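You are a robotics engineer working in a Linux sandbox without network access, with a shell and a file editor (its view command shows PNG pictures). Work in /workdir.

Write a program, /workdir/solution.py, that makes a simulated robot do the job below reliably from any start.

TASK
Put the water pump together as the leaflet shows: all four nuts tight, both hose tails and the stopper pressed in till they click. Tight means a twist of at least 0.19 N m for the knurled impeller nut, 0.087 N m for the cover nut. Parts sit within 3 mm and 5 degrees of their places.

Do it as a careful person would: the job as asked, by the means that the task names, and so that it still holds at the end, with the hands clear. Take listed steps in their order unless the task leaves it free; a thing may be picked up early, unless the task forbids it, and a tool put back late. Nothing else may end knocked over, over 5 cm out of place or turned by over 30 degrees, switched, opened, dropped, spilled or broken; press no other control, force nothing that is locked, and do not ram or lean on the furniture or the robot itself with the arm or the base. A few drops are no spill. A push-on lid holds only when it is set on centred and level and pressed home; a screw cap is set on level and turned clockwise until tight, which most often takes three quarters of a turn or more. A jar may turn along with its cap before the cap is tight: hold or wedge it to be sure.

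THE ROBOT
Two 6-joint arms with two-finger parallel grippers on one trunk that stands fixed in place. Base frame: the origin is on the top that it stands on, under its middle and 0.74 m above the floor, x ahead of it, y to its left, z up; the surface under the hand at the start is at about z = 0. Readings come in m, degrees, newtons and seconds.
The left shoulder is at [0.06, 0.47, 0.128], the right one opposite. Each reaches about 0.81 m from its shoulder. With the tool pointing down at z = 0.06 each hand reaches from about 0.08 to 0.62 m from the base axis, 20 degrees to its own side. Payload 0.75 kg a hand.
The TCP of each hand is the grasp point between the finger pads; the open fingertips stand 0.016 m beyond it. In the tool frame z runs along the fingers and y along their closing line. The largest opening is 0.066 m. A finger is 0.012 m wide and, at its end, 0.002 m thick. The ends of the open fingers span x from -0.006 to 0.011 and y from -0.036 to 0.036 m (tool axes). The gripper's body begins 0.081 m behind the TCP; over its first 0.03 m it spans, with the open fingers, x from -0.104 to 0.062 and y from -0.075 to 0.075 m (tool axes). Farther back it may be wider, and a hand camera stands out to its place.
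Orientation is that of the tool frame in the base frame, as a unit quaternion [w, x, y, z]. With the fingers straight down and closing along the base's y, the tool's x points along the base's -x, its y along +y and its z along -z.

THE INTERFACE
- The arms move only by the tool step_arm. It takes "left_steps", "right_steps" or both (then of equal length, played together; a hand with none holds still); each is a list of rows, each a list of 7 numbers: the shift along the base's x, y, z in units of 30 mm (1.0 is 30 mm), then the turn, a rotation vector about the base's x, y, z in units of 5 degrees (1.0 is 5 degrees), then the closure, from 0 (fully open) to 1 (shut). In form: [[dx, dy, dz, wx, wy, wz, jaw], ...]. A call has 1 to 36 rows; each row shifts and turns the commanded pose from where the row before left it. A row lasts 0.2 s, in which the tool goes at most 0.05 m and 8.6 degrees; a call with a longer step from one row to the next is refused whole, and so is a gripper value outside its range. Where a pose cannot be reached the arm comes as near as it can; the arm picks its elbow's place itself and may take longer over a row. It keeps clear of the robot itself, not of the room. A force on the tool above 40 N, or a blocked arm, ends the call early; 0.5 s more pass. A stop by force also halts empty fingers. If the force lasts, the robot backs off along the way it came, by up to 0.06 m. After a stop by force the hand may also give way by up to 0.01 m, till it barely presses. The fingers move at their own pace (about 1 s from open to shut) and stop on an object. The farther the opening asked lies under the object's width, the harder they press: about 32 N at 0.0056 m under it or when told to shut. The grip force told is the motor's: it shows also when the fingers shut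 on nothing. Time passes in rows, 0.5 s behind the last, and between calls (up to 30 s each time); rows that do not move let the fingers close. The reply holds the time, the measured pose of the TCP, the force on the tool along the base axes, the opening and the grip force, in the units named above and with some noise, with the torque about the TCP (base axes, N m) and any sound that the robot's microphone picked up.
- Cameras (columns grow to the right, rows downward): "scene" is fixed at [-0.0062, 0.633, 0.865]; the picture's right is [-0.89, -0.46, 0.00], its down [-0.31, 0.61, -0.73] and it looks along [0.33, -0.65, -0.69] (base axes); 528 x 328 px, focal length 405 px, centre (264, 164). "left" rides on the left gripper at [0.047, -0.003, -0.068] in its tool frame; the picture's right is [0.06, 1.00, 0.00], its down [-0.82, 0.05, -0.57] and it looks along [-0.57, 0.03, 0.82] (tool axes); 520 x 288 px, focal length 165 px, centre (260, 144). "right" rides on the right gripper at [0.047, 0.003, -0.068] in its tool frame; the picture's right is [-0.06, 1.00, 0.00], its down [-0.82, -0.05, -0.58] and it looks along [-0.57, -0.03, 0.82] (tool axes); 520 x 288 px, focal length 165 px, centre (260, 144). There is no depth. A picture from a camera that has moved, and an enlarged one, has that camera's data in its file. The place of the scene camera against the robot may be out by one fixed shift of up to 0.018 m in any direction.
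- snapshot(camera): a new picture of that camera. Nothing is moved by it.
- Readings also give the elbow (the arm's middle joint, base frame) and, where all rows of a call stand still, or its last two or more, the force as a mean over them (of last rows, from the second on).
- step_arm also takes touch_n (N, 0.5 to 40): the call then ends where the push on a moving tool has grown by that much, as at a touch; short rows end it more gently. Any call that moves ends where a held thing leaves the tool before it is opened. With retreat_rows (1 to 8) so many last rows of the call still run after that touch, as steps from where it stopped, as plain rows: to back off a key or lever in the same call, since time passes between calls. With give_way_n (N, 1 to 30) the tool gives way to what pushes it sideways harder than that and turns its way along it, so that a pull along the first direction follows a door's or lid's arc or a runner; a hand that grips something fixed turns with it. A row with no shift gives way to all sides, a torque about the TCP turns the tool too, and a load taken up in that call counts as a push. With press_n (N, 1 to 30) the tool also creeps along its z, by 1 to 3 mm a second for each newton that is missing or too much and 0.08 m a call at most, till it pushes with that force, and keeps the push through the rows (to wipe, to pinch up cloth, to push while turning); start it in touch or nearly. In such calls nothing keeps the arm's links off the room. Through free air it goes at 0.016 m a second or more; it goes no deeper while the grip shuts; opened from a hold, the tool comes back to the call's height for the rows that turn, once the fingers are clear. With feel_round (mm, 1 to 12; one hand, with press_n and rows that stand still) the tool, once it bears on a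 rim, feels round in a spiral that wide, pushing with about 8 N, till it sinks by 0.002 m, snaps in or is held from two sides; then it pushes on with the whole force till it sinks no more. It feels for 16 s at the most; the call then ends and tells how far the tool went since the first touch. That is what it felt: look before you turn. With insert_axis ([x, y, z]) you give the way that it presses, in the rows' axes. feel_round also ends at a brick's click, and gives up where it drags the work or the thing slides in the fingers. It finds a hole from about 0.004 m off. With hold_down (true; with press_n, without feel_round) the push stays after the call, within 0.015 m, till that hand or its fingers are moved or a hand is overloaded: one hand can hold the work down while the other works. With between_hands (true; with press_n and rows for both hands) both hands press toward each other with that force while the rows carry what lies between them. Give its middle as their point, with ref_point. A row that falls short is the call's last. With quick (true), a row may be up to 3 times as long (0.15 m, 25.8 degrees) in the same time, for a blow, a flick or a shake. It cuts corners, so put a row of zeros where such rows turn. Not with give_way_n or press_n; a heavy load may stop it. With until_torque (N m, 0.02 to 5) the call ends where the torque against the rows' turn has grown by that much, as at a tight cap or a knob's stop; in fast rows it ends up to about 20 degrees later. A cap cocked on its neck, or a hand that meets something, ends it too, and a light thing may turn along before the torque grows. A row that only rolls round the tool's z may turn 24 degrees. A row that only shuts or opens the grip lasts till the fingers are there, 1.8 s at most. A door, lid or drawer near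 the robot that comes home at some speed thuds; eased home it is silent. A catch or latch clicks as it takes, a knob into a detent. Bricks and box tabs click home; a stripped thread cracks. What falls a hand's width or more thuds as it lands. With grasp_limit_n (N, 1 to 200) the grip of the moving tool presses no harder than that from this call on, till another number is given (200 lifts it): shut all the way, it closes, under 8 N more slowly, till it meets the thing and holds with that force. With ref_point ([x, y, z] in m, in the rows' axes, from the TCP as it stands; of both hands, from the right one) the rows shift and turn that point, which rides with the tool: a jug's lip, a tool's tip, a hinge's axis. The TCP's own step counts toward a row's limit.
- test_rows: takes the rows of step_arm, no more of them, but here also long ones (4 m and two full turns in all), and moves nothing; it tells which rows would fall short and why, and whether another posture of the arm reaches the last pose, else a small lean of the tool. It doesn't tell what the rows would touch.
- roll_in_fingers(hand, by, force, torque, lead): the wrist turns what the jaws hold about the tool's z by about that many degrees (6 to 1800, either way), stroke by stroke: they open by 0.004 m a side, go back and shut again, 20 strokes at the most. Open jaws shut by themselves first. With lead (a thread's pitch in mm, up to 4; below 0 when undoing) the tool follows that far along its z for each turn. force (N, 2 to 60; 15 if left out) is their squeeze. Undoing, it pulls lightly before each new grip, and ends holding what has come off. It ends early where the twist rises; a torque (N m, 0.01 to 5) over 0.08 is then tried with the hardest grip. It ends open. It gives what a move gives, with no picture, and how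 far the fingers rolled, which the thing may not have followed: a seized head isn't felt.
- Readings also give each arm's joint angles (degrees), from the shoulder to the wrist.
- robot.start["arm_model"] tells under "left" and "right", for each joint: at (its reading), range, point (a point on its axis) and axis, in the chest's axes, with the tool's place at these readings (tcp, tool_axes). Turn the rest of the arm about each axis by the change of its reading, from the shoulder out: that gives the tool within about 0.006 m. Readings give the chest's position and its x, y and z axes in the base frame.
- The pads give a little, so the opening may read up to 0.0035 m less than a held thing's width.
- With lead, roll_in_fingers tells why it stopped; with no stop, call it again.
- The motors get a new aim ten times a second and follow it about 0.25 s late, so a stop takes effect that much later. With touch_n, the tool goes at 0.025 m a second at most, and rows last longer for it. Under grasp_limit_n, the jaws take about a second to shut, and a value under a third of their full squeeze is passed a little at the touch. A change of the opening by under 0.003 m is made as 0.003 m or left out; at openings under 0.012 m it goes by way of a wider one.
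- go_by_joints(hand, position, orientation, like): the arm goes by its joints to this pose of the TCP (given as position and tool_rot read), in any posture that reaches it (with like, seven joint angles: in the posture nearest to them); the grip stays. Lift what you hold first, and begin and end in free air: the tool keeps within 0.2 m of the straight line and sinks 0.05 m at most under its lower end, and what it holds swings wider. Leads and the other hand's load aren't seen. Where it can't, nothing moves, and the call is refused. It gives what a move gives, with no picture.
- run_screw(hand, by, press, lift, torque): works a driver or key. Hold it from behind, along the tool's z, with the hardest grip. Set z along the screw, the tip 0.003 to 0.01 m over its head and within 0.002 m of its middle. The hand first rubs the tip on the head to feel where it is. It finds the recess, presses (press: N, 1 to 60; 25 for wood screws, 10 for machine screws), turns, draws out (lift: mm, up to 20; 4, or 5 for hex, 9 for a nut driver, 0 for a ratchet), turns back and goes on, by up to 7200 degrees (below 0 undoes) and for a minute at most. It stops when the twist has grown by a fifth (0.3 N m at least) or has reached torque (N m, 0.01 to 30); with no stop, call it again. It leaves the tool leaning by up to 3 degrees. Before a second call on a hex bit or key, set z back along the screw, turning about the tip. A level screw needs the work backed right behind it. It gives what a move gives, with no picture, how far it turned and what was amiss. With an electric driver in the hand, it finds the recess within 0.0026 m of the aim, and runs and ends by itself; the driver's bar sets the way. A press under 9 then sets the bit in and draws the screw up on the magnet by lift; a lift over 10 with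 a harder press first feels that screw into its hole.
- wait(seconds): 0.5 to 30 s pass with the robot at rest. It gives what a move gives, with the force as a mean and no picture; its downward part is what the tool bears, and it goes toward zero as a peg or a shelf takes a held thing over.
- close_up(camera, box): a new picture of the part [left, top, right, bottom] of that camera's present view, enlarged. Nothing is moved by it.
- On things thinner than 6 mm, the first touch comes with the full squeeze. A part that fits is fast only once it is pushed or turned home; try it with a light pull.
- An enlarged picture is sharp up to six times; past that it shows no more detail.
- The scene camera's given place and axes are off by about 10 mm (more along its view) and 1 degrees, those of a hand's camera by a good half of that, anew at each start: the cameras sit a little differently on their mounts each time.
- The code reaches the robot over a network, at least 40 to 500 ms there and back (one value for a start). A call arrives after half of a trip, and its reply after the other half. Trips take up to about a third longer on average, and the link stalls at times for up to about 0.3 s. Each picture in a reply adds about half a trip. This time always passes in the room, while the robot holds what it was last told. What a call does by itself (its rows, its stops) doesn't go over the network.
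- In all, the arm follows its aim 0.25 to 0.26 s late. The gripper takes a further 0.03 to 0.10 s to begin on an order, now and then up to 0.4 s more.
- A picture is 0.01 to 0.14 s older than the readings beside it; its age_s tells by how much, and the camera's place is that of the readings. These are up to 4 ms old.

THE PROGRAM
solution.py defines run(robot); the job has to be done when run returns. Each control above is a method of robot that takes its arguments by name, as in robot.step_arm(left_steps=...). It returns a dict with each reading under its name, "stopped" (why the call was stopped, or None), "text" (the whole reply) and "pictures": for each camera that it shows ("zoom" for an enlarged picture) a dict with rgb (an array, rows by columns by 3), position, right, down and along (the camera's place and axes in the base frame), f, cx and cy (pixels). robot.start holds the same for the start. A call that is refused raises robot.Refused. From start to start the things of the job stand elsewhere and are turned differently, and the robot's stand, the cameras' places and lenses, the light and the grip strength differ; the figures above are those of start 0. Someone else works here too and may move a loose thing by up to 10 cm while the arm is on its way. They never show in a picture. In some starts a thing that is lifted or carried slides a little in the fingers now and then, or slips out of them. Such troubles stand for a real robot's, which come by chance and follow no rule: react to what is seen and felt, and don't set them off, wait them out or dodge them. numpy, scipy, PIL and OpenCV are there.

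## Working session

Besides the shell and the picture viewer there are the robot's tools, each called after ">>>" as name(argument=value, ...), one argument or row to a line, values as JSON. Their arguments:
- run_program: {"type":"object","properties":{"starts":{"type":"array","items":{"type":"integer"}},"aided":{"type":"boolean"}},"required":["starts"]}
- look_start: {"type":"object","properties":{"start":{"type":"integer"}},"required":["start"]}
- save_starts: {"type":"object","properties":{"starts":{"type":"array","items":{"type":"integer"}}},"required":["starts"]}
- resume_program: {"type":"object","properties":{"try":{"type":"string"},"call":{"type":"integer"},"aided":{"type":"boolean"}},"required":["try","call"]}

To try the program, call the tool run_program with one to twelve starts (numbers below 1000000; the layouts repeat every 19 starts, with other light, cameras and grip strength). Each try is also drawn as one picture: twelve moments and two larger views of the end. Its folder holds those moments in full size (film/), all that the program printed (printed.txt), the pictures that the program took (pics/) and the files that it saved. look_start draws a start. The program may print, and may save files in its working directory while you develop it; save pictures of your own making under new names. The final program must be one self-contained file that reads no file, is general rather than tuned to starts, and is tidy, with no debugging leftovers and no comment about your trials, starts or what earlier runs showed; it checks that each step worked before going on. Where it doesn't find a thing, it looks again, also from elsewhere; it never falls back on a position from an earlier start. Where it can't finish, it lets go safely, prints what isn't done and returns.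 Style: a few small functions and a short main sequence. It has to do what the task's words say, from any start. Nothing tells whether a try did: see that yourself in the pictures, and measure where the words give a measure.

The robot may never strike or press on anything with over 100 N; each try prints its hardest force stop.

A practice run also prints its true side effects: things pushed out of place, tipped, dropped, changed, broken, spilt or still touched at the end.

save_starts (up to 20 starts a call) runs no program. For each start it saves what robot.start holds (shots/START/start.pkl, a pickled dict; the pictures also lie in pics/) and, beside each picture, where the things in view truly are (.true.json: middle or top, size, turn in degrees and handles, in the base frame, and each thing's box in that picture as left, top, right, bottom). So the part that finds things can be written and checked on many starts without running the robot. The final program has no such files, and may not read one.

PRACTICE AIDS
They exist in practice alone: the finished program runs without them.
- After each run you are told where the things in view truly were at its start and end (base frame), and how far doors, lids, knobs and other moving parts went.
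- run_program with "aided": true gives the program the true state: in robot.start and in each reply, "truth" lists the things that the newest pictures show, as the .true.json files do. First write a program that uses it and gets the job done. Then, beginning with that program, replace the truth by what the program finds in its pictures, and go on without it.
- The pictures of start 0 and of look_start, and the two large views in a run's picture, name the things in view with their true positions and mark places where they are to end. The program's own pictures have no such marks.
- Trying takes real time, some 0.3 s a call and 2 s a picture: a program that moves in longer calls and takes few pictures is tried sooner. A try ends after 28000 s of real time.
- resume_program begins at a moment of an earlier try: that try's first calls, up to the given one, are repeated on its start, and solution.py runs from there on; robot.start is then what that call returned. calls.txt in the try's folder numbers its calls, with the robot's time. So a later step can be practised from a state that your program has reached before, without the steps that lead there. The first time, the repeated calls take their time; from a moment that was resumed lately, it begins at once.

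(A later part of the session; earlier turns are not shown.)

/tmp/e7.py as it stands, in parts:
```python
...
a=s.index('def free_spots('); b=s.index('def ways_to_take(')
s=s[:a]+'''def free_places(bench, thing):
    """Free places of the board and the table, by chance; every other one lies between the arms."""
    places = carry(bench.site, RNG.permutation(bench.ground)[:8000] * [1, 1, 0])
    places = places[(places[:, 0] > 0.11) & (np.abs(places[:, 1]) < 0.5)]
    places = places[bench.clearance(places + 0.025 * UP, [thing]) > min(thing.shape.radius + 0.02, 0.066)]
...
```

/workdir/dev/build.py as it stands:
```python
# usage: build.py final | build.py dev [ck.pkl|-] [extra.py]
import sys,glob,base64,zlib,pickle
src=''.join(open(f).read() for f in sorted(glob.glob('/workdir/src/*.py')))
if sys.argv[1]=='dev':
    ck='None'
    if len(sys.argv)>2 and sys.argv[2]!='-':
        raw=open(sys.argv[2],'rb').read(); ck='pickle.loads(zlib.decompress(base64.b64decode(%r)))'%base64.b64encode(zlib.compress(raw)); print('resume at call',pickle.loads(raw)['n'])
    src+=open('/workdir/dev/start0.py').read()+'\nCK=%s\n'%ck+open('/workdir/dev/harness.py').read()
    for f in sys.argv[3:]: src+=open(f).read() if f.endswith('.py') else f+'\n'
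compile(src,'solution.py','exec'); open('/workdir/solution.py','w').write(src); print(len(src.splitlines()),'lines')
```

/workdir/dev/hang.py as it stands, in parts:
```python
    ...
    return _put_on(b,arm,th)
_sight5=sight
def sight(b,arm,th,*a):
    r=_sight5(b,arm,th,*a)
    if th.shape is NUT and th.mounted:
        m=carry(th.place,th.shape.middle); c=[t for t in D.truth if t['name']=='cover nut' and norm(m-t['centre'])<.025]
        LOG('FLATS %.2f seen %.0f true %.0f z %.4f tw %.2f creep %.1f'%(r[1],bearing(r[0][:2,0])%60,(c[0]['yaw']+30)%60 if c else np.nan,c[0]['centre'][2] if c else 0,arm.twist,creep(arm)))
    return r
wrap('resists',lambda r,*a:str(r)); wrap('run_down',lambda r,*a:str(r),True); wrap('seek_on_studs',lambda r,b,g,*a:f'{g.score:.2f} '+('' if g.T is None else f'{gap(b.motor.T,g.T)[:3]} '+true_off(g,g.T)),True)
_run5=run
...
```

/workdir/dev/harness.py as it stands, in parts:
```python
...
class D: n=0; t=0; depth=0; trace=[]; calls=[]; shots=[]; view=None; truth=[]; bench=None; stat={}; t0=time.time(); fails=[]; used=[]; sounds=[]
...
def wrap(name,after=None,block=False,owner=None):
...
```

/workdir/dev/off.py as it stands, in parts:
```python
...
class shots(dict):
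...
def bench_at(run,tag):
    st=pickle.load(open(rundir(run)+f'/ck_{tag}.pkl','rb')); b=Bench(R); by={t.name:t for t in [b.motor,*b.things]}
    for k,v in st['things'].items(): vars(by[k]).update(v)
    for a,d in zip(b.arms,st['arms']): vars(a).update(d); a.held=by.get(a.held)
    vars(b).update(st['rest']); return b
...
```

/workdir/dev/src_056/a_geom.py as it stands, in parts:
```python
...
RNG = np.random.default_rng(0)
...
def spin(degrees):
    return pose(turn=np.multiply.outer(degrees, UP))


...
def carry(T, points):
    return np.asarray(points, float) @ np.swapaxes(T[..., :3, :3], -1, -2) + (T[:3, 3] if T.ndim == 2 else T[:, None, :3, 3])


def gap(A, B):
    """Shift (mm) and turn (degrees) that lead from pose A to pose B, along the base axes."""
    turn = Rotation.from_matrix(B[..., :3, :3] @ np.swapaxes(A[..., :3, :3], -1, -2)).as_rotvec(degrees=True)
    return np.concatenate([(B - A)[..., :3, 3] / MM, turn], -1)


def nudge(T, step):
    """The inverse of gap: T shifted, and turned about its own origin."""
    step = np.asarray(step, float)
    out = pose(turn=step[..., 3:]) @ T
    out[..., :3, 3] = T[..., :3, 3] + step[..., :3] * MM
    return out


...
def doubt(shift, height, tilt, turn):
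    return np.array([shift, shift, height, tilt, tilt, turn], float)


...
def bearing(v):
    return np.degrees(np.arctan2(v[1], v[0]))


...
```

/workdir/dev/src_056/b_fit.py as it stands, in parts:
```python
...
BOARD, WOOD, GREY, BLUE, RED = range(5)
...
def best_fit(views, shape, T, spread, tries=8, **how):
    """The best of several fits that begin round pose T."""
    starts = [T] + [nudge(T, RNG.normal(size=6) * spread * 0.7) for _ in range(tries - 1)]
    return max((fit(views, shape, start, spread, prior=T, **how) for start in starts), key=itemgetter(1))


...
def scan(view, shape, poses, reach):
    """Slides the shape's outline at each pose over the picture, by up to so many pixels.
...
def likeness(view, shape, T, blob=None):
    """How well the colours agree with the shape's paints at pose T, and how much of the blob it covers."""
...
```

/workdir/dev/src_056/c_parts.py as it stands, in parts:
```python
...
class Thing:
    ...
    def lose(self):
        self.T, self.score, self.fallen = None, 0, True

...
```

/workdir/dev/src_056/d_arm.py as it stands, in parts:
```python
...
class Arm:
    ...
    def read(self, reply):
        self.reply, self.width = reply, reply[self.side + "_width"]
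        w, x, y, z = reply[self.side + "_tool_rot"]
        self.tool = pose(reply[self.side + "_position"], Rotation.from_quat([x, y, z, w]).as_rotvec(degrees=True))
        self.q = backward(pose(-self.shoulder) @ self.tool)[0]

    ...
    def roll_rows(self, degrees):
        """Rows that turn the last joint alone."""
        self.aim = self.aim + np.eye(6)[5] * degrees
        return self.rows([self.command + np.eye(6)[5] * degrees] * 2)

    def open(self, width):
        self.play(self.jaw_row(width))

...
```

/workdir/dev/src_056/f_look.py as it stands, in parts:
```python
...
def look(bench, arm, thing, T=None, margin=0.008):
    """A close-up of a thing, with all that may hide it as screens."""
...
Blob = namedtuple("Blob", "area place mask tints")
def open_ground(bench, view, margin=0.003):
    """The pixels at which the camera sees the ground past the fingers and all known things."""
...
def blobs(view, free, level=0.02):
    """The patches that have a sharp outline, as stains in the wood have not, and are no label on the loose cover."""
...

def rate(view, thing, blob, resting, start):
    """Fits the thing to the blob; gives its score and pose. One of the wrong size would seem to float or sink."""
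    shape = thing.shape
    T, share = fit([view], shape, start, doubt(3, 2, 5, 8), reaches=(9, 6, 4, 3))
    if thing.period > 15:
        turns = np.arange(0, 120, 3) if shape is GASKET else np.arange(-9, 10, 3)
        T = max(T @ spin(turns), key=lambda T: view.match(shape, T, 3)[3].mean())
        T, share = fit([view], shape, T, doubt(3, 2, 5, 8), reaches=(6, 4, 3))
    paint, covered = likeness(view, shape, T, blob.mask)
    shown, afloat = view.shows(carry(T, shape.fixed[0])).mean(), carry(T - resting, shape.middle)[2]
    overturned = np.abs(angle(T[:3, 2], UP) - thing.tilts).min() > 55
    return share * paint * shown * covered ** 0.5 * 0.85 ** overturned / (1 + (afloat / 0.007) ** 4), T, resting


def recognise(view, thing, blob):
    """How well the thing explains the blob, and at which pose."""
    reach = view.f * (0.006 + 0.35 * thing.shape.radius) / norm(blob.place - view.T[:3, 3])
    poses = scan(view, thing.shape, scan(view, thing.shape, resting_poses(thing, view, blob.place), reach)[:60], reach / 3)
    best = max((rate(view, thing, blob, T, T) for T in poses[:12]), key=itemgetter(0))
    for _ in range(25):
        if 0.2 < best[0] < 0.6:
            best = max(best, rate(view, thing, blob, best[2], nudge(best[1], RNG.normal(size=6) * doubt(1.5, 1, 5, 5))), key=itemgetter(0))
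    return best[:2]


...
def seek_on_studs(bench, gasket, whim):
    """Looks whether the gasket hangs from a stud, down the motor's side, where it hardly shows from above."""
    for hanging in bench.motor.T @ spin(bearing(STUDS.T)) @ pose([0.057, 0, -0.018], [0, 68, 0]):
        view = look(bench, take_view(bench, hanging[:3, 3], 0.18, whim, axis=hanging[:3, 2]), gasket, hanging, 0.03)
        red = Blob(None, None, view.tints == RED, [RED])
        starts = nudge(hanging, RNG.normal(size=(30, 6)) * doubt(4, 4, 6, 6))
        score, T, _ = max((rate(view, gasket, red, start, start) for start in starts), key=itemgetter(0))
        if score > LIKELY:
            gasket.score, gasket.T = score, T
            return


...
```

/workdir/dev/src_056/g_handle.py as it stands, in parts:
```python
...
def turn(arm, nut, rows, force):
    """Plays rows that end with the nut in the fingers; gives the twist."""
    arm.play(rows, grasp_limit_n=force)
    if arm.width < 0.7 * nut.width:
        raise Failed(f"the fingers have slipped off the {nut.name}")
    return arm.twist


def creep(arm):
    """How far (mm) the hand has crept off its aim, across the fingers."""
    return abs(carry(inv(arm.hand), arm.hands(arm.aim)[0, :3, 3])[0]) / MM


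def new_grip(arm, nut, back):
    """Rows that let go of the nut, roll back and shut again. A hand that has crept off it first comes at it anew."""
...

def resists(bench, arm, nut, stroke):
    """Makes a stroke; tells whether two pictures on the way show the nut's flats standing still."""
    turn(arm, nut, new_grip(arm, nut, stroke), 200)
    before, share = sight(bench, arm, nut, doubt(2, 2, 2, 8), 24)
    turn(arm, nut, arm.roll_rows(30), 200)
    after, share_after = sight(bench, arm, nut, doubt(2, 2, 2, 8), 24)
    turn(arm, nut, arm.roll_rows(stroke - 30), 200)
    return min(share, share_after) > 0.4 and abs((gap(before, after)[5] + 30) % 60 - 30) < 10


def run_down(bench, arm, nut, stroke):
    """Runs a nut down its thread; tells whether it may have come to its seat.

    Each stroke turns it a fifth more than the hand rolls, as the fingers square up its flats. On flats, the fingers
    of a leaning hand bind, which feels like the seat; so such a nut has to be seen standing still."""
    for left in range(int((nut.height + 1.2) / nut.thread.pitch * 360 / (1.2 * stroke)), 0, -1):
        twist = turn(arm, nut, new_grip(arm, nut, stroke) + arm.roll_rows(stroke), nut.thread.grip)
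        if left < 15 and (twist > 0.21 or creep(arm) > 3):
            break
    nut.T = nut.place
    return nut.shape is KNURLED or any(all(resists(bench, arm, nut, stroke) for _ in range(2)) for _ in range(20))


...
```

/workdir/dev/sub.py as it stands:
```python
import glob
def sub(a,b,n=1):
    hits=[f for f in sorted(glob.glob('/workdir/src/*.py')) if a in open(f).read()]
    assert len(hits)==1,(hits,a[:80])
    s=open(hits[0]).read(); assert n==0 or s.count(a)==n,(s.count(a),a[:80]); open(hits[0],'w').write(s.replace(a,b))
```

View /tmp/v.png

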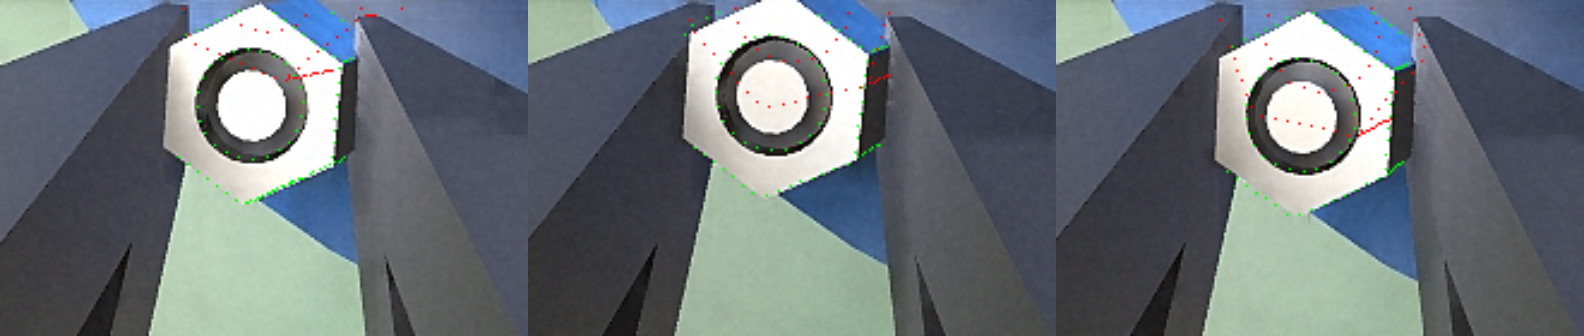

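```bash
cd /workdir; python3 - <<'E'
exec(open('/workdir/dev/sub.py').read())
s=open('src/g_handle.py').read(); a=s.index('def resists'); b=s.index('def run_down')
sub(s[a:b],'''def see_flats(bench, arm, nut):
    """The angle at which the flats of a nut between the fingers stand; not a number if they show poorly."""
    view = look(bench, arm, nut, nut.place, 0.005)
    starts = scan(view, nut.shape, nut.place @ spin(np.arange(0, 60, 5)), view.f / 15)
    T, share = max((best_fit([view], nut.shape, T, doubt(0.5, 2, 2, 4), 4, reaches=(9, 6, 4, 3)) for T in starts), key=itemgetter(1))
    return bearing(T[:2, 0]) if share > 0.5 else np.nan


def resists(bench, arm, nut, stroke):
    """Makes a stroke; tells whether the nut is seen to stand still while the fingers roll."""
    turn(arm, nut, new_grip(arm, nut, stroke), 200)
    before = see_flats(bench, arm, nut)
    turn(arm, nut, arm.roll_rows(30), 200)
    after = see_flats(bench, arm, nut)
    turn(arm, nut, arm.roll_rows(stroke - 30), 200)
    return (before - after + 10) % 60 < 20


''')
sub('''    nut.T = nut.place
    return nut.shape''','''    return nut.shape''')
s=open('dev/hang.py').read(); a=s.index('_sight5=sight'); b=s.index("wrap('resists'")
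s=s[:a]+'''def _flats(r,b,arm,th):
    m=carry(th.place,th.shape.middle); c=[t for t in D.truth if t['name']=='cover nut' and norm(m-t['centre'])<.025]; T,s=D.view.rec['fits']['NUT']; D.view.rec['tag']='flats %.2f'%s
    return '%.2f seen %.0f true %.0f z %.4f tw %.2f creep %.1f %s'%(s,r%60,(c[0]['yaw']+30)%60 if c else np.nan,c[0]['centre'][2] if c else 0,arm.twist,creep(arm),gap(th.place,T)[:5])
wrap('see_flats',_flats)
'''+s[b:]
open('dev/hang.py','w').write(s)
E
cat dev/smoke.py | head -40
```

```text
# offline smoke test: a fake robot that follows its commands; perception is stubbed
import runpy,os,sys
os.chdir('/tmp'); G={'__name__':'sol'}; exec(open('/workdir/solution.py').read(),G); globals().update(G)
st=pickle.load(open('/workdir/runs/044_start%s/ck_0.pkl'%sys.argv[1],'rb'))
class Fake:
    start=START0
    class Refused(Exception): pass
    def __init__(s): s.r={k:v for k,v in START0.items() if k!='pictures'}; s.r.update(text='',stopped=None); s.T={}
    def step_arm(s,**kw):
        side='left' if 'left_steps' in kw else 'right'; a=B.arms[side=='right']; rows=np.array(kw[side+'_steps']); assert len(rows)<=36
        T=pose(a.shoulder)@forward(a.aim)[2][0]; x,y,z,w=Rotation.from_matrix(T[:3,:3]).as_quat()
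        s.r[side+'_position']=T[:3,3]; s.r[side+'_tool_rot']=[w,x,y,z]; s.r[side+'_torque']=[0,0,.5]
        s.r[side+'_width']=(1-rows[-1,6])*.066 if rows[-1,6]<1 else float(CUR[0].span(inv(a.hand)@CUR[0].T if 0 else inv(CUR[0].T)@a.hand))-.001
        s.r[side+'_force']=[0,0,39 if sys._getframe(1) and any(f.name=='press' for f in traceback.extract_stack()) else 0]
        return dict(s.r)
    def go_by_joints(s,**kw): return dict(s.r)
B=Bench(Counted(Fake(),START0)); restore(B,st); CUR=[None]; D.n0=D.n
G['sight']=lambda b,a,th,*x:(th.T,.9)
def sos(b,a,th): th.T=th.place@rise(.0005)
G['see_on_seat']=sos; Thing.lose=lambda s:None
for th in B.things:
    CUR[0]=th
    if th.T is not None: G['install'](B,th,(Failed,))
print(SUMMARY); print('\n'.join(l for l in D.trace if '!!' in l or '_plan' in l))
```

```bash
cd /workdir; sed -i "s|^G\['see_on_seat'\]=sos;|G['see_flats']=lambda *a:3.; G['see_on_seat']=sos;|" dev/smoke.py
rm -rf dev/src_056; cp -r src dev/src_056; python3 dev/build.py dev - dev/hang.py "HANGS=0.5" "SKIP.update(['ceramic ring','shaft seal','impeller','impeller nut'])" "UNTIL=9" && OMP_NUM_THREADS=1 timeout 560 python3 dev/smoke.py 39 2>&1 | head -2
cat > /tmp/t12.py <<'E'
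exec(open('/workdir/dev/off.py').read())
b=bench_at('053_start251','7'); S=shots('053_start251')
n=[n for n in S if S.get(n)['tag'].startswith('seat cover nut 1')][2]; v=S[n]
look=lambda *a:v; take_view=lambda *a,**k:None
print(see_flats(b,b.arms[0],b.things[6]),bearing(v.rec['fits']['NUT'][0][:2,0]))
n=[n for n in S if S.get(n)['tag'].startswith('seat impeller nut')][0]; v=S[n]
g=b.things[4]; g.lose(); t0=time.time(); seek_on_studs(b,g,0); print(g.T,time.time()-t0)
n=[n for n in S if S.get(n)['tag'].startswith('stopper')][3]; v=S[n]; th=b.things[9]; th.T=v.rec['fits']['STOPPER'][0]; a=b.arms[0]; a.held=th; a.hold=inv(a.hand)@th.T
t0=time.time(); print(sight(b,a,th,doubt(3,2,5,3),24)[1],v.rec['tag'],time.time()-t0)
E
OMP_NUM_THREADS=1 python3 /tmp/t12.py
```

```text
1992 lines
['4:p1', '5:k2p1', '6:p1s1', '7:s1!1', '8:s1!1', '9:k2p1P1']
 263   stroke_plan cover nut 1 left lean 20 stroke 48
54.02201654094358 -5.840022051765232
None 8.366377353668213
<string>:264: RuntimeWarning: invalid value encountered in scalar divide
<string>:222: RuntimeWarning: Mean of empty slice.
numpy/_core/_methods.py:144: RuntimeWarning: invalid value encountered in scalar divide
  ret = ret.dtype.type(ret / rcount)
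Traceback (most recent call last):
  File "/tmp/t12.py", line 9, in <module>
    t0=time.time(); print(sight(b,a,th,doubt(3,2,5,3),24)[1],v.rec['tag'],time.time()-t0)
                          ~~~~~^^^^^^^^^^^^^^^^^^^^^^^^^^
  File "<string>", line 98, in sight
TypeError: <lambda>() got an unexpected keyword argument 'margin'
```

```bash
cd /workdir; python3 - <<'E'
exec(open('/workdir/dev/sub.py').read())
sub('''def rate(view, thing, blob, resting, start):
    """Fits the thing to the blob; gives''','''def rate(view, thing, resting, start, mask=None):
    """Fits the thing to the picture; gives''')
sub("likeness(view, shape, T, blob.mask)","likeness(view, shape, T, mask)")
sub("rate(view, thing, blob, T, T)","rate(view, thing, T, T, blob.mask)")
sub('''            best = max(best, rate(view, thing, blob, best[2], nudge(best[1], RNG.normal(size=6) * doubt(1.5, 1, 5, 5))), key=itemgetter(0))
''','''            start = nudge(best[1], RNG.normal(size=6) * doubt(1.5, 1, 5, 5))
            best = max(best, rate(view, thing, best[2], start, blob.mask), key=itemgetter(0))
''')
sub('''        red = Blob(None, None, view.tints == RED, [RED])
''','')
sub("rate(view, gasket, red, start, start)","rate(view, gasket, start, start)")
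E
sed -i 's/look=lambda \*a:v/look=lambda *a,**k:v/' /tmp/t12.py
cat >> /tmp/t12.py <<'E'
a.held=None; b=bench_at('053_start251','cal')
for n in [n for n in S if S.get(n)['tag'].startswith(' ')][:4]:
    v=S[n]; k,(T,s)=max(v.rec['fits'].items(),key=lambda x:x[1][1]); bl=min(blobs(v,open_ground(b,v)),key=lambda x:norm(x.place-carry(T,globals()[k].middle)))
    print(v.rec['tag'],k,recognise(v,[t for t in b.things if t.shape is globals()[k]][0],bl)[0])
E
OMP_NUM_THREADS=1 python3 /tmp/t12.py 2>&1 | grep -v -E 'Warn|ret ='; rm -rf dev/src_056; cp -r src dev/src_056; python3 dev/build.py dev - dev/hang.py "HANGS=0.5" "SKIP.update(['ceramic ring','shaft seal','impeller','impeller nut'])" "UNTIL=9"
```

```text
54.02201654094358 -5.840022051765232
None 7.860785245895386
0.9105550064868811 stopper 0.94 0.19414997100830078
 impeller  0.37 black hos 0.62 strainer 0.41 BLACK_TAIL 0.6121620809507283
Traceback (most recent call last):
  File "/tmp/t12.py", line 12, in <module>
    v=S[n]; k,(T,s)=max(v.rec['fits'].items(),key=lambda x:x[1][1]); bl=min(blobs(v,open_ground(b,v)),key=lambda x:norm(x.place-carry(T,globals()[k].middle)))
                                                                        ~~~^^^^^^^^^^^^^^^^^^^^^^^^^^^^^^^^^^^^^^^^^^^^^^^^^^^^^^^^^^^^^^^^^^^^^^^^^^^^^^^^^^^
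ValueError: min() iterable argument is empty
1992 lines
```

>>> run_program(
  starts=[302,303,308,402,403,404,406,408,409,410,415,422],
  aided=true,
)

```text
start 302: the program ran to its end; ended at 1939 s after 789 calls; force stops 0; side effects: none; picture: runs/056_start302/film.png
truly, at the start (base frame, m): ceramic seal ring middle [0.318, -0.148, 0.016], turned 128.0 degrees; sprung shaft seal middle [0.138, 0.084, 0.012], turned -70.0 degrees; brass impeller middle [0.431, 0.128, 0.019], turned 172.0 degrees; pump gasket middle [0.35, 0.245, 0.026], turned -90.0 degrees; pump cover middle [0.212, -0.33, 0.046], turned 68.0 degrees; inlet strainer middle [0.166, -0.069, 0.028], turned -11.0 degrees; knurled impeller nut middle [0.16, 0.214, 0.018], turned -68.0 degrees; cover nut middle [0.236, 0.159, 0.017], turned -174.0 degrees; cover nut middle [0.268, 0.12, 0.017], turned -174.0 degrees; cover nut middle [0.437, -0.028, 0.017], turned -175.0 degrees; black hose tail middle [0.334, -0.218, 0.026], turned 140.0 degrees; orange hose tail middle [0.392, 0.007, 0.026], turned 158.0 degrees; priming stopper middle [0.394, -0.123, 0.019], turned 178.0 degrees; pump motor middle [0.28, 0.0, 0.098], turned -90.0 degrees; gasket rest middle [0.35, 0.245, 0.018], turned -90.0 degrees; nut driver middle [0.45, -0.2, 0.027], turned -90.0 degrees
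truly, at the end (base frame, m): ceramic seal ring middle [0.318, -0.148, 0.016], turned 128.0 degrees; sprung shaft seal middle [0.138, 0.084, 0.012], turned -70.0 degrees; brass impeller middle [0.431, 0.128, 0.019], turned 172.0 degrees; pump gasket middle [0.28, 0.0, 0.138], turned 150.0 degrees; pump cover middle [0.28, 0.002, 0.174], turned -90.0 degrees; inlet strainer middle [0.166, -0.069, 0.028], turned -11.0 degrees; knurled impeller nut middle [0.16, 0.214, 0.018], turned -68.0 degrees; cover nut middle [0.329, 0.001, 0.157], turned 49.0 degrees; cover nut middle [0.256, -0.042, 0.157], turned 161.0 degrees; cover nut middle [0.256, 0.043, 0.157], turned 160.0 degrees; black hose tail middle [0.331, -0.221, 0.026], turned -133.0 degrees; orange hose tail middle [0.39, 0.002, 0.026], turned -113.0 degrees; priming stopper middle [0.304, 0.002, 0.207], turned -150.0 degrees; gasket rest middle [0.35, 0.245, 0.018], turned -90.0 degrees
4:p1 5:k2p1!1 6:p1s1 7:k2p2s1 8:k2p1s1 9:p1P1 real 2224

start 303: the program ran to its end; ended at 2956 s after 1214 calls; force stops 0; side effects: none; picture: runs/056_start303/film.png
truly, at the start (base frame, m): ceramic seal ring middle [0.435, 0.074, 0.016], turned 15.0 degrees; sprung shaft seal middle [0.325, 0.132, 0.019], turned 107.0 degrees; brass impeller middle [0.238, 0.321, 0.019], turned 43.0 degrees; pump gasket middle [0.35, 0.245, 0.026], turned -90.0 degrees; pump cover middle [0.35, -0.255, 0.046], turned -90.0 degrees; inlet strainer middle [0.164, -0.11, 0.028], turned -5.0 degrees; knurled impeller nut middle [0.142, -0.021, 0.012], turned -94.0 degrees; cover nut middle [0.416, -0.133, 0.017], turned -177.0 degrees; cover nut middle [0.229, -0.251, 0.017], turned -176.0 degrees; black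 hose tail middle [0.153, -0.23, 0.026], turned 151.0 degrees; orange hose tail middle [0.37, 0.106, 0.026], turned 6.0 degrees; priming stopper middle [0.265, -0.254, 0.019], turned -165.0 degrees; pump motor middle [0.28, 0.0, 0.098], turned -90.0 degrees; gasket rest middle [0.35, 0.245, 0.018], turned -90.0 degrees; nut driver middle [0.45, -0.2, 0.027], turned -90.0 degrees; pump work board middle [0.425, 0.0, 0.006], turned -90.0 degrees
truly, at the end (base frame, m): ceramic seal ring middle [0.435, 0.074, 0.016], turned 15.0 degrees; sprung shaft seal middle [0.325, 0.132, 0.019], turned 107.0 degrees; brass impeller middle [0.238, 0.321, 0.019], turned 43.0 degrees; pump gasket middle [0.28, 0.002, 0.138], turned 150.0 degrees; pump cover middle [0.28, 0.002, 0.174], turned -90.0 degrees; inlet strainer middle [0.164, -0.11, 0.028], turned -5.0 degrees; knurled impeller nut middle [0.142, -0.021, 0.012], turned -94.0 degrees; cover nut middle [0.256, -0.041, 0.157], turned -175.0 degrees; cover nut middle [0.33, 0.001, 0.157], turned -68.0 degrees; black hose tail middle [0.151, -0.232, 0.025], turned -130.0 degrees; orange hose tail middle [0.37, 0.102, 0.026], turned -86.0 degrees; priming stopper middle [0.304, 0.002, 0.207], turned -136.0 degrees; gasket rest middle [0.35, 0.245, 0.018], turned -90.0 degrees
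H2 4:k2p1 5:p1 6:p1s1 7:k2p3s1!1 8:p1s1 9:p1P1 real 2949

start 308: the program ran to its end; ended at 1946 s after 857 calls; force stops 0; side effects: none; picture: runs/056_start308/film.png
truly, at the start (base frame, m): ceramic seal ring middle [0.187, 0.091, 0.01], turned -71.0 degrees; sprung shaft seal middle [0.475, 0.133, 0.019], turned 104.0 degrees; brass impeller middle [0.193, 0.277, 0.016], turned 17.0 degrees; pump gasket middle [0.4, 0.245, 0.026], turned -90.0 degrees; pump cover middle [0.367, -0.337, 0.046], turned -117.0 degrees; inlet strainer middle [0.247, 0.118, 0.028], turned -87.0 degrees; knurled impeller nut middle [0.298, 0.315, 0.018], turned -40.0 degrees; cover nut middle [0.477, -0.01, 0.017], turned -175.0 degrees; cover nut middle [0.338, -0.185, 0.017], turned -174.0 degrees; cover nut middle [0.412, -0.2, 0.017], turned -174.0 degrees; black hose tail middle [0.202, -0.341, 0.025], turned 148.0 degrees; orange hose tail middle [0.227, 0.028, 0.026], turned -175.0 degrees; priming stopper middle [0.204, -0.075, 0.019], turned -119.0 degrees; gasket rest middle [0.4, 0.245, 0.018], turned -90.0 degrees; pump motor middle [0.33, 0.0, 0.098], turned -90.0 degrees; pump leaflet middle [0.644, 0.13, 0.145], turned -90.0 degrees
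truly, at the end (base frame, m): ceramic seal ring middle [0.187, 0.091, 0.01], turned -71.0 degrees; sprung shaft seal middle [0.475, 0.133, 0.019], turned 104.0 degrees; brass impeller middle [0.193, 0.277, 0.016], turned 17.0 degrees; pump gasket middle [0.33, 0.001, 0.138], turned 30.0 degrees; pump cover middle [0.33, 0.001, 0.174], turned -91.0 degrees; inlet strainer middle [0.247, 0.118, 0.028], turned -87.0 degrees; knurled impeller nut middle [0.298, 0.315, 0.018], turned -40.0 degrees; cover nut middle [0.306, -0.042, 0.157], turned 105.0 degrees; cover nut middle [0.379, 0.0, 0.157], turned -71.0 degrees; cover nut middle [0.306, 0.043, 0.157], turned -161.0 degrees; black hose tail middle [0.202, -0.341, 0.025], turned 148.0 degrees; orange hose tail middle [0.227, 0.028, 0.026], turned -175.0 degrees; priming stopper middle [0.354, 0.001, 0.207], turned -76.0 degrees; gasket rest middle [0.4, 0.245, 0.018], turned -90.0 degrees
H1 4:k2p1 5:p1 6:p2s1 7:p1s1 8:k2p1s1 9:k2p1P1 real 2172

start 402: the program ran to its end; ended at 1661 s after 760 calls; force stops 0; side effects: none; picture: runs/056_start402/film.png
truly, at the start (base frame, m): ceramic seal ring middle [0.21, -0.011, 0.016], turned -32.0 degrees; sprung shaft seal middle [0.209, 0.226, 0.019], turned -43.0 degrees; brass impeller middle [0.286, 0.368, 0.019], turned -26.0 degrees; pump gasket middle [0.4, 0.295, 0.026], turned -90.0 degrees; pump cover middle [0.37, -0.271, 0.046], turned 177.0 degrees; inlet strainer middle [0.336, 0.193, 0.028], turned -46.0 degrees; knurled impeller nut middle [0.187, 0.062, 0.006], turned -95.0 degrees; cover nut middle [0.22, -0.132, 0.017], turned -176.0 degrees; cover nut middle [0.227, 0.081, 0.017], turned -176.0 degrees; cover nut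 middle [0.384, -0.058, 0.017], turned -175.0 degrees; black hose tail middle [0.208, 0.142, 0.026], turned 81.0 degrees; orange hose tail middle [0.474, 0.113, 0.026], turned 67.0 degrees; priming stopper middle [0.19, -0.3, 0.007], turned -60.0 degrees; pump motor middle [0.33, 0.05, 0.098], turned -90.0 degrees; gasket rest middle [0.4, 0.295, 0.018], turned -90.0 degrees; nut driver middle [0.5, -0.15, 0.027], turned -90.0 degrees
truly, at the end (base frame, m): ceramic seal ring middle [0.21, -0.011, 0.016], turned -32.0 degrees; sprung shaft seal middle [0.209, 0.226, 0.019], turned -43.0 degrees; brass impeller middle [0.286, 0.368, 0.019], turned -26.0 degrees; pump gasket middle [0.329, 0.051, 0.138], turned 150.0 degrees; pump cover middle [0.329, 0.051, 0.174], turned -90.0 degrees; inlet strainer middle [0.336, 0.193, 0.028], turned -46.0 degrees; knurled impeller nut middle [0.187, 0.062, 0.006], turned -95.0 degrees; cover nut middle [0.306, 0.093, 0.157], turned -171.0 degrees; cover nut middle [0.306, 0.008, 0.157], turned 166.0 degrees; black hose tail middle [0.213, 0.141, 0.026], turned -10.0 degrees; orange hose tail middle [0.479, 0.111, 0.026], turned -24.0 degrees; priming stopper middle [0.353, 0.051, 0.207], turned -115.0 degrees; gasket rest middle [0.4, 0.295, 0.018], turned -90.0 degrees
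4:p1 5:k2p1 6:p1s1 7:p1s1 8:p1s1 9:k2p2P1 real 1893

start 403: the program ran to its end; ended at 1880 s after 825 calls; force stops 0; side effects: none; picture: runs/056_start403/film.png
truly, at the start (base frame, m): ceramic seal ring middle [0.187, 0.091, 0.01], turned -71.0 degrees; sprung shaft seal middle [0.475, 0.133, 0.019], turned 104.0 degrees; brass impeller middle [0.193, 0.277, 0.016], turned 17.0 degrees; pump gasket middle [0.4, 0.245, 0.026], turned -90.0 degrees; pump cover middle [0.367, -0.337, 0.046], turned -117.0 degrees; inlet strainer middle [0.247, 0.118, 0.028], turned -87.0 degrees; knurled impeller nut middle [0.298, 0.315, 0.018], turned -40.0 degrees; cover nut middle [0.477, -0.01, 0.017], turned -175.0 degrees; cover nut middle [0.338, -0.185, 0.017], turned -174.0 degrees; cover nut middle [0.412, -0.2, 0.017], turned -174.0 degrees; orange hose tail middle [0.227, 0.028, 0.026], turned -175.0 degrees; priming stopper middle [0.204, -0.075, 0.019], turned -119.0 degrees; pump motor middle [0.33, 0.0, 0.098], turned -90.0 degrees; gasket rest middle [0.4, 0.245, 0.018], turned -90.0 degrees; pump leaflet middle [0.644, 0.13, 0.145], turned -90.0 degrees; nut driver middle [0.5, -0.2, 0.027], turned -90.0 degrees
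truly, at the end (base frame, m): ceramic seal ring middle [0.187, 0.091, 0.01], turned -71.0 degrees; sprung shaft seal middle [0.475, 0.133, 0.019], turned 104.0 degrees; brass impeller middle [0.193, 0.277, 0.016], turned 17.0 degrees; pump gasket middle [0.33, 0.001, 0.138], turned 150.0 degrees; pump cover middle [0.331, 0.0, 0.174], turned -90.0 degrees; inlet strainer middle [0.247, 0.118, 0.028], turned -87.0 degrees; knurled impeller nut middle [0.298, 0.315, 0.018], turned -40.0 degrees; cover nut middle [0.306, 0.043, 0.157], turned -132.0 degrees; cover nut middle [0.379, 0.0, 0.157], turned -84.0 degrees; cover nut middle [0.306, -0.042, 0.157], turned -173.0 degrees; orange hose tail middle [0.227, 0.028, 0.026], turned -175.0 degrees; priming stopper middle [0.355, 0.0, 0.207], turned 177.0 degrees; gasket rest middle [0.4, 0.245, 0.018], turned -90.0 degrees
H1 4:k2p1 5:p1 6:p1s1 7:k2p1s1 8:p1s1 9:k2p1P1 real 2064

start 404: the program ran to its end; ended at 1754 s after 790 calls; force stops 0; side effects: none; picture: runs/056_start404/film.png
truly, at the start (base frame, m): ceramic seal ring middle [0.33, 0.161, 0.016], turned 91.0 degrees; sprung shaft seal middle [0.211, 0.036, 0.019], turned -85.0 degrees; brass impeller middle [0.196, 0.386, 0.018], turned 71.0 degrees; pump gasket middle [0.4, 0.295, 0.026], turned -90.0 degrees; pump cover middle [0.36, -0.312, 0.044], turned 91.0 degrees; inlet strainer middle [0.445, 0.104, 0.028], turned 164.0 degrees; knurled impeller nut middle [0.2, 0.097, 0.018], turned -13.0 degrees; cover nut middle [0.327, -0.06, 0.017], turned -176.0 degrees; cover nut middle [0.376, -0.189, 0.017], turned -176.0 degrees; cover nut middle [0.43, -0.06, 0.017], turned -176.0 degrees; black hose tail middle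 [0.49, 0.168, 0.026], turned 157.0 degrees; orange hose tail middle [0.448, 0.058, 0.026], turned 104.0 degrees; priming stopper middle [0.239, -0.275, 0.019], turned -132.0 degrees; pump motor middle [0.33, 0.05, 0.098], turned -90.0 degrees; gasket rest middle [0.4, 0.295, 0.018], turned -90.0 degrees; pump work board middle [0.475, 0.05, 0.006], turned -90.0 degrees
truly, at the end (base frame, m): ceramic seal ring middle [0.33, 0.161, 0.016], turned 91.0 degrees; sprung shaft seal middle [0.211, 0.036, 0.019], turned -85.0 degrees; brass impeller middle [0.196, 0.386, 0.018], turned 71.0 degrees; pump gasket middle [0.33, 0.05, 0.138], turned 31.0 degrees; pump cover middle [0.33, 0.05, 0.174], turned -91.0 degrees; inlet strainer middle [0.445, 0.104, 0.028], turned 164.0 degrees; knurled impeller nut middle [0.2, 0.097, 0.018], turned -13.0 degrees; cover nut middle [0.306, 0.008, 0.157], turned 166.0 degrees; cover nut middle [0.379, 0.05, 0.157], turned -75.0 degrees; black hose tail middle [0.49, 0.168, 0.026], turned 157.0 degrees; orange hose tail middle [0.448, 0.058, 0.026], turned 105.0 degrees; priming stopper middle [0.354, 0.05, 0.207], turned -145.0 degrees; gasket rest middle [0.4, 0.295, 0.018], turned -90.0 degrees
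H1 4:k2p1 5:k2p1 6:p1s1 7:k2p1s1 8:k2p1s1 9:p1P1 real 2097

start 406: the program ran to its end; ended at 1987 s after 818 calls; force stops 0; side effects: none; picture: runs/056_start406/film.png
truly, at the start (base frame, m): ceramic seal ring middle [0.364, 0.15, 0.016], turned 82.0 degrees; sprung shaft seal middle [0.115, 0.067, 0.019], turned 43.0 degrees; brass impeller middle [0.131, 0.325, 0.019], turned -9.0 degrees; pump gasket middle [0.3, 0.245, 0.026], turned -90.0 degrees; pump cover middle [0.3, -0.255, 0.046], turned -90.0 degrees; inlet strainer middle [0.075, 0.199, 0.012], turned -85.0 degrees; knurled impeller nut middle [0.399, -0.041, 0.018], turned -93.0 degrees; cover nut middle [0.192, -0.304, 0.017], turned -176.0 degrees; cover nut middle [0.089, -0.102, 0.005], turned 158.0 degrees; cover nut middle [0.113, -0.257, 0.017], turned -177.0 degrees; black hose tail middle [0.162, -0.113, 0.026], turned -32.0 degrees; orange hose tail middle [0.25, -0.35, 0.025], turned 162.0 degrees; priming stopper middle [0.222, -0.179, 0.019], turned 92.0 degrees; pump motor middle [0.23, 0.0, 0.098], turned -90.0 degrees; gasket rest middle [0.3, 0.245, 0.018], turned -90.0 degrees; nut driver middle [0.4, -0.2, 0.027], turned -90.0 degrees
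truly, at the end (base frame, m): ceramic seal ring middle [0.364, 0.15, 0.016], turned 82.0 degrees; sprung shaft seal middle [0.115, 0.067, 0.019], turned 43.0 degrees; brass impeller middle [0.131, 0.325, 0.019], turned -9.0 degrees; pump gasket middle [0.229, 0.001, 0.138], turned 150.0 degrees; pump cover middle [0.23, 0.002, 0.174], turned -90.0 degrees; inlet strainer middle [0.075, 0.199, 0.012], turned -85.0 degrees; knurled impeller nut middle [0.399, -0.041, 0.018], turned -93.0 degrees; cover nut middle [0.206, 0.043, 0.157], turned -148.0 degrees; cover nut middle [0.206, -0.042, 0.157], turned -171.0 degrees; cover nut middle [0.279, 0.001, 0.157], turned -75.0 degrees; black hose tail middle [0.162, -0.113, 0.026], turned -32.0 degrees; orange hose tail middle [0.25, -0.35, 0.025], turned 162.0 degrees; priming stopper middle [0.254, 0.002, 0.207], turned -77.0 degrees; gasket rest middle [0.3, 0.245, 0.018], turned -90.0 degrees; nut driver middle [0.4, -0.2, 0.027], turned -90.0 degrees
4:p1 5:p1 6:p2s1 7:k4p1s1!2 8:k2p1s1 9:p1P1 real 2269

start 408: the program ran to its end; ended at 1961 s after 837 calls; force stops 0; side effects: none; picture: runs/056_start408/film.png
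truly, at the start (base frame, m): ceramic seal ring middle [0.208, 0.035, 0.016], turned 29.0 degrees; sprung shaft seal middle [0.187, 0.12, 0.012], turned 56.0 degrees; brass impeller middle [0.22, 0.419, 0.019], turned 29.0 degrees; pump gasket middle [0.4, 0.395, 0.026], turned -90.0 degrees; pump cover middle [0.294, -0.219, 0.043], turned 93.0 degrees; inlet strainer middle [0.461, 0.146, 0.028], turned -2.0 degrees; knurled impeller nut middle [0.207, 0.181, 0.018], turned 30.0 degrees; cover nut middle [0.319, 0.24, 0.017], turned -175.0 degrees; cover nut middle [0.283, 0.059, 0.017], turned -176.0 degrees; cover nut middle [0.421, 0.156, 0.017], turned -176.0 degrees; black hose tail middle [0.389, -0.091, 0.026], turned -149.0 degrees; orange hose tail middle [0.217, -0.114, 0.026], turned 144.0 degrees; priming stopper middle [0.234, 0.133, 0.019], turned -122.0 degrees; pump motor middle [0.33, 0.15, 0.098], turned -90.0 degrees; gasket rest middle [0.4, 0.395, 0.018], turned -90.0 degrees
truly, at the end (base frame, m): ceramic seal ring middle [0.208, 0.035, 0.016], turned 29.0 degrees; sprung shaft seal middle [0.187, 0.12, 0.012], turned 56.0 degrees; brass impeller middle [0.22, 0.419, 0.019], turned 29.0 degrees; pump gasket middle [0.331, 0.15, 0.138], turned 150.0 degrees; pump cover middle [0.33, 0.149, 0.174], turned -90.0 degrees; inlet strainer middle [0.461, 0.146, 0.028], turned -2.0 degrees; knurled impeller nut middle [0.207, 0.181, 0.018], turned 30.0 degrees; cover nut middle [0.306, 0.192, 0.157], turned 110.0 degrees; cover nut middle [0.306, 0.107, 0.157], turned -104.0 degrees; black hose tail middle [0.389, -0.092, 0.026], turned -149.0 degrees; orange hose tail middle [0.217, -0.113, 0.026], turned 144.0 degrees; priming stopper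 middle [0.354, 0.149, 0.207], turned 164.0 degrees; gasket rest middle [0.4, 0.395, 0.018], turned -90.0 degrees; pump motor middle [0.331, 0.149, 0.098], turned -90.0 degrees
H0 4:k2p1 5:k2p1 6:k2p1s1 7:k2p1s1 8:p1s1!1 9:p1P1 real 2229

start 409: the program ran to its end; ended at 2084 s after 972 calls; force stops 0; side effects: wet end cover is still touched; picture: runs/056_start409/film.png
truly, at the start (base frame, m): ceramic seal ring middle [0.308, -0.236, 0.016], turned 131.0 degrees; sprung shaft seal middle [0.48, 0.02, 0.019], turned 0.0 degrees; brass impeller middle [0.278, 0.268, 0.019], turned -14.0 degrees; pump gasket middle [0.4, 0.195, 0.026], turned -90.0 degrees; pump cover middle [0.362, -0.37, 0.046], turned -83.0 degrees; inlet strainer middle [0.29, 0.197, 0.028], turned 8.0 degrees; knurled impeller nut middle [0.241, 0.101, 0.018], turned -17.0 degrees; cover nut middle [0.334, 0.044, 0.017], turned -175.0 degrees; cover nut middle [0.185, -0.004, 0.005], turned -117.0 degrees; cover nut middle [0.216, -0.093, 0.017], turned -176.0 degrees; black hose tail middle [0.374, -0.226, 0.026], turned 158.0 degrees; orange hose tail middle [0.22, -0.284, 0.026], turned 139.0 degrees; priming stopper middle [0.277, -0.163, 0.019], turned -128.0 degrees; pump motor middle [0.33, -0.05, 0.098], turned -90.0 degrees; nut driver middle [0.5, -0.25, 0.027], turned -90.0 degrees; pump work board middle [0.475, -0.05, 0.006], turned -90.0 degrees
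truly, at the end (base frame, m): ceramic seal ring middle [0.308, -0.236, 0.016], turned 131.0 degrees; sprung shaft seal middle [0.48, 0.02, 0.019], turned 0.0 degrees; brass impeller middle [0.278, 0.268, 0.019], turned -14.0 degrees; pump gasket middle [0.331, -0.053, 0.169], turned 150.0 degrees; pump cover middle [0.332, -0.05, 0.204], turned -90.0 degrees; inlet strainer middle [0.29, 0.197, 0.028], turned 8.0 degrees; knurled impeller nut middle [0.241, 0.101, 0.018], turned -17.0 degrees; cover nut middle [0.334, 0.044, 0.017], turned 176.0 degrees; cover nut middle [0.185, -0.004, 0.005], turned -117.0 degrees; cover nut middle [0.216, -0.093, 0.017], turned 176.0 degrees; black hose tail middle [0.372, -0.231, 0.026], turned -113.0 degrees; orange hose tail middle [0.217, -0.288, 0.026], turned -131.0 degrees; priming stopper middle [0.275, -0.162, 0.019], turned 144.0 degrees; pump motor middle [0.331, -0.049, 0.098], turned -90.0 degrees; pump work board middle [0.476, -0.049, 0.006], turned -90.0 degrees; gasket rest middle [0.4, 0.195, 0.018], turned -90.0 degrees
4:p2 SKIP 5:k2p48!1 ABORT real 6290

start 410: the program ran to its end; ended at 2282 s after 918 calls; force stops 0; side effects: none; picture: runs/056_start410/film.png
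truly, at the start (base frame, m): ceramic seal ring middle [0.33, -0.135, 0.016], turned 39.0 degrees; sprung shaft seal middle [0.441, 0.254, 0.019], turned -77.0 degrees; brass impeller middle [0.14, 0.299, 0.016], turned -159.0 degrees; pump gasket middle [0.35, 0.245, 0.026], turned -90.0 degrees; pump cover middle [0.301, -0.307, 0.046], turned 0.0 degrees; inlet strainer middle [0.401, 0.114, 0.028], turned 7.0 degrees; knurled impeller nut middle [0.196, -0.146, 0.018], turned -10.0 degrees; cover nut middle [0.182, -0.093, 0.017], turned -175.0 degrees; cover nut middle [0.138, -0.23, 0.005], turned 141.0 degrees; cover nut middle [0.162, -0.003, 0.017], turned -175.0 degrees; black hose tail middle [0.214, -0.295, 0.026], turned 1.0 degrees; orange hose tail middle [0.243, -0.19, 0.026], turned 36.0 degrees; priming stopper middle [0.303, -0.212, 0.019], turned 136.0 degrees; pump motor middle [0.28, 0.0, 0.098], turned -90.0 degrees; nut driver middle [0.45, -0.2, 0.027], turned -90.0 degrees; gasket rest middle [0.35, 0.245, 0.018], turned -90.0 degrees
truly, at the end (base frame, m): ceramic seal ring middle [0.33, -0.135, 0.016], turned 39.0 degrees; sprung shaft seal middle [0.441, 0.254, 0.019], turned -77.0 degrees; brass impeller middle [0.14, 0.299, 0.016], turned -159.0 degrees; pump gasket middle [0.28, 0.001, 0.138], turned 149.0 degrees; pump cover middle [0.28, 0.001, 0.174], turned -91.0 degrees; inlet strainer middle [0.453, 0.163, 0.028], turned 10.0 degrees; knurled impeller nut middle [0.196, -0.146, 0.018], turned -10.0 degrees; cover nut middle [0.329, 0.0, 0.157], turned -132.0 degrees; black hose tail middle [0.214, -0.29, 0.026], turned 91.0 degrees; orange hose tail middle [0.24, -0.186, 0.026], turned 125.0 degrees; priming stopper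 middle [0.304, 0.001, 0.207], turned -141.0 degrees; gasket rest middle [0.35, 0.245, 0.018], turned -90.0 degrees
4:p11 5:p1 6:k2p1s1 7:k2p2s1 8:p1s1 9:p1P1 real 2585

start 415: the program ran to its end; ended at 1849 s after 826 calls; force stops 0; side effects: none; picture: runs/056_start415/film.png
truly, at the start (base frame, m): ceramic seal ring middle [0.476, 0.221, 0.016], turned 48.0 degrees; sprung shaft seal middle [0.208, -0.013, 0.019], turned -90.0 degrees; brass impeller middle [0.263, 0.405, 0.017], turned 26.0 degrees; pump gasket middle [0.4, 0.295, 0.026], turned -90.0 degrees; pump cover middle [0.189, -0.25, 0.045], turned -3.0 degrees; inlet strainer middle [0.332, 0.432, 0.012], turned -174.0 degrees; knurled impeller nut middle [0.47, 0.067, 0.018], turned 40.0 degrees; cover nut middle [0.237, 0.187, 0.017], turned -177.0 degrees; cover nut middle [0.465, -0.005, 0.017], turned -176.0 degrees; cover nut middle [0.318, -0.236, 0.017], turned -176.0 degrees; black hose tail middle [0.431, 0.148, 0.026], turned -102.0 degrees; orange hose tail middle [0.453, -0.117, 0.026], turned -107.0 degrees; priming stopper middle [0.442, -0.071, 0.019], turned 60.0 degrees; pump motor middle [0.33, 0.05, 0.098], turned -90.0 degrees; gasket rest middle [0.4, 0.295, 0.018], turned -90.0 degrees; pump work board middle [0.475, 0.05, 0.006], turned -90.0 degrees
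truly, at the end (base frame, m): ceramic seal ring middle [0.476, 0.221, 0.016], turned 48.0 degrees; sprung shaft seal middle [0.208, -0.013, 0.019], turned -90.0 degrees; brass impeller middle [0.263, 0.405, 0.017], turned 26.0 degrees; pump gasket middle [0.33, 0.05, 0.138], turned 150.0 degrees; pump cover middle [0.33, 0.049, 0.174], turned -90.0 degrees; inlet strainer middle [0.332, 0.432, 0.012], turned -174.0 degrees; knurled impeller nut middle [0.47, 0.067, 0.018], turned 40.0 degrees; cover nut middle [0.379, 0.05, 0.157], turned 48.0 degrees; cover nut middle [0.306, 0.093, 0.157], turned -171.0 degrees; black hose tail middle [0.426, 0.147, 0.026], turned -167.0 degrees; orange hose tail middle [0.448, -0.118, 0.026], turned -169.0 degrees; priming stopper middle [0.354, 0.049, 0.207], turned 179.0 degrees; gasket rest middle [0.4, 0.295, 0.018], turned -90.0 degrees
H0 4:k2p1 5:k2p1 6:p2s1 7:p1s1 8:k2p1s1 9:k2p2P1 real 1987

start 422: the program ran to its end; ended at 1880 s after 779 calls; force stops 0; side effects: none; picture: runs/056_start422/film.png
truly, at the start (base frame, m): ceramic seal ring middle [0.187, 0.091, 0.01], turned -71.0 degrees; sprung shaft seal middle [0.475, 0.133, 0.019], turned 104.0 degrees; brass impeller middle [0.193, 0.277, 0.016], turned 17.0 degrees; pump gasket middle [0.4, 0.245, 0.026], turned -90.0 degrees; pump cover middle [0.367, -0.337, 0.046], turned -117.0 degrees; inlet strainer middle [0.247, 0.118, 0.028], turned -87.0 degrees; knurled impeller nut middle [0.298, 0.315, 0.018], turned -40.0 degrees; cover nut middle [0.477, -0.01, 0.017], turned -175.0 degrees; cover nut middle [0.338, -0.185, 0.017], turned -174.0 degrees; cover nut middle [0.412, -0.2, 0.017], turned -174.0 degrees; black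 hose tail middle [0.202, -0.341, 0.025], turned 148.0 degrees; orange hose tail middle [0.227, 0.028, 0.026], turned -175.0 degrees; priming stopper middle [0.204, -0.075, 0.019], turned -119.0 degrees; pump motor middle [0.33, 0.0, 0.098], turned -90.0 degrees; gasket rest middle [0.4, 0.245, 0.018], turned -90.0 degrees; pump work board middle [0.475, 0.0, 0.006], turned -90.0 degrees
truly, at the end (base frame, m): ceramic seal ring middle [0.187, 0.091, 0.01], turned -71.0 degrees; sprung shaft seal middle [0.475, 0.133, 0.019], turned 104.0 degrees; brass impeller middle [0.193, 0.277, 0.016], turned 17.0 degrees; pump gasket middle [0.331, 0.001, 0.138], turned 150.0 degrees; pump cover middle [0.331, 0.001, 0.174], turned -90.0 degrees; inlet strainer middle [0.247, 0.118, 0.028], turned -87.0 degrees; knurled impeller nut middle [0.298, 0.315, 0.018], turned -40.0 degrees; cover nut middle [0.38, 0.001, 0.157], turned -7.0 degrees; cover nut middle [0.307, -0.042, 0.157], turned -173.0 degrees; cover nut middle [0.306, 0.043, 0.157], turned 165.0 degrees; black hose tail middle [0.202, -0.341, 0.025], turned 148.0 degrees; orange hose tail middle [0.227, 0.027, 0.026], turned -175.0 degrees; priming stopper middle [0.355, 0.002, 0.207], turned -140.0 degrees; gasket rest middle [0.4, 0.245, 0.018], turned -90.0 degrees
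H1 4:k2p1 5:p1 6:k2p1s1 7:p1s1 8:p1s1 9:k2p1P1 real 2085
```

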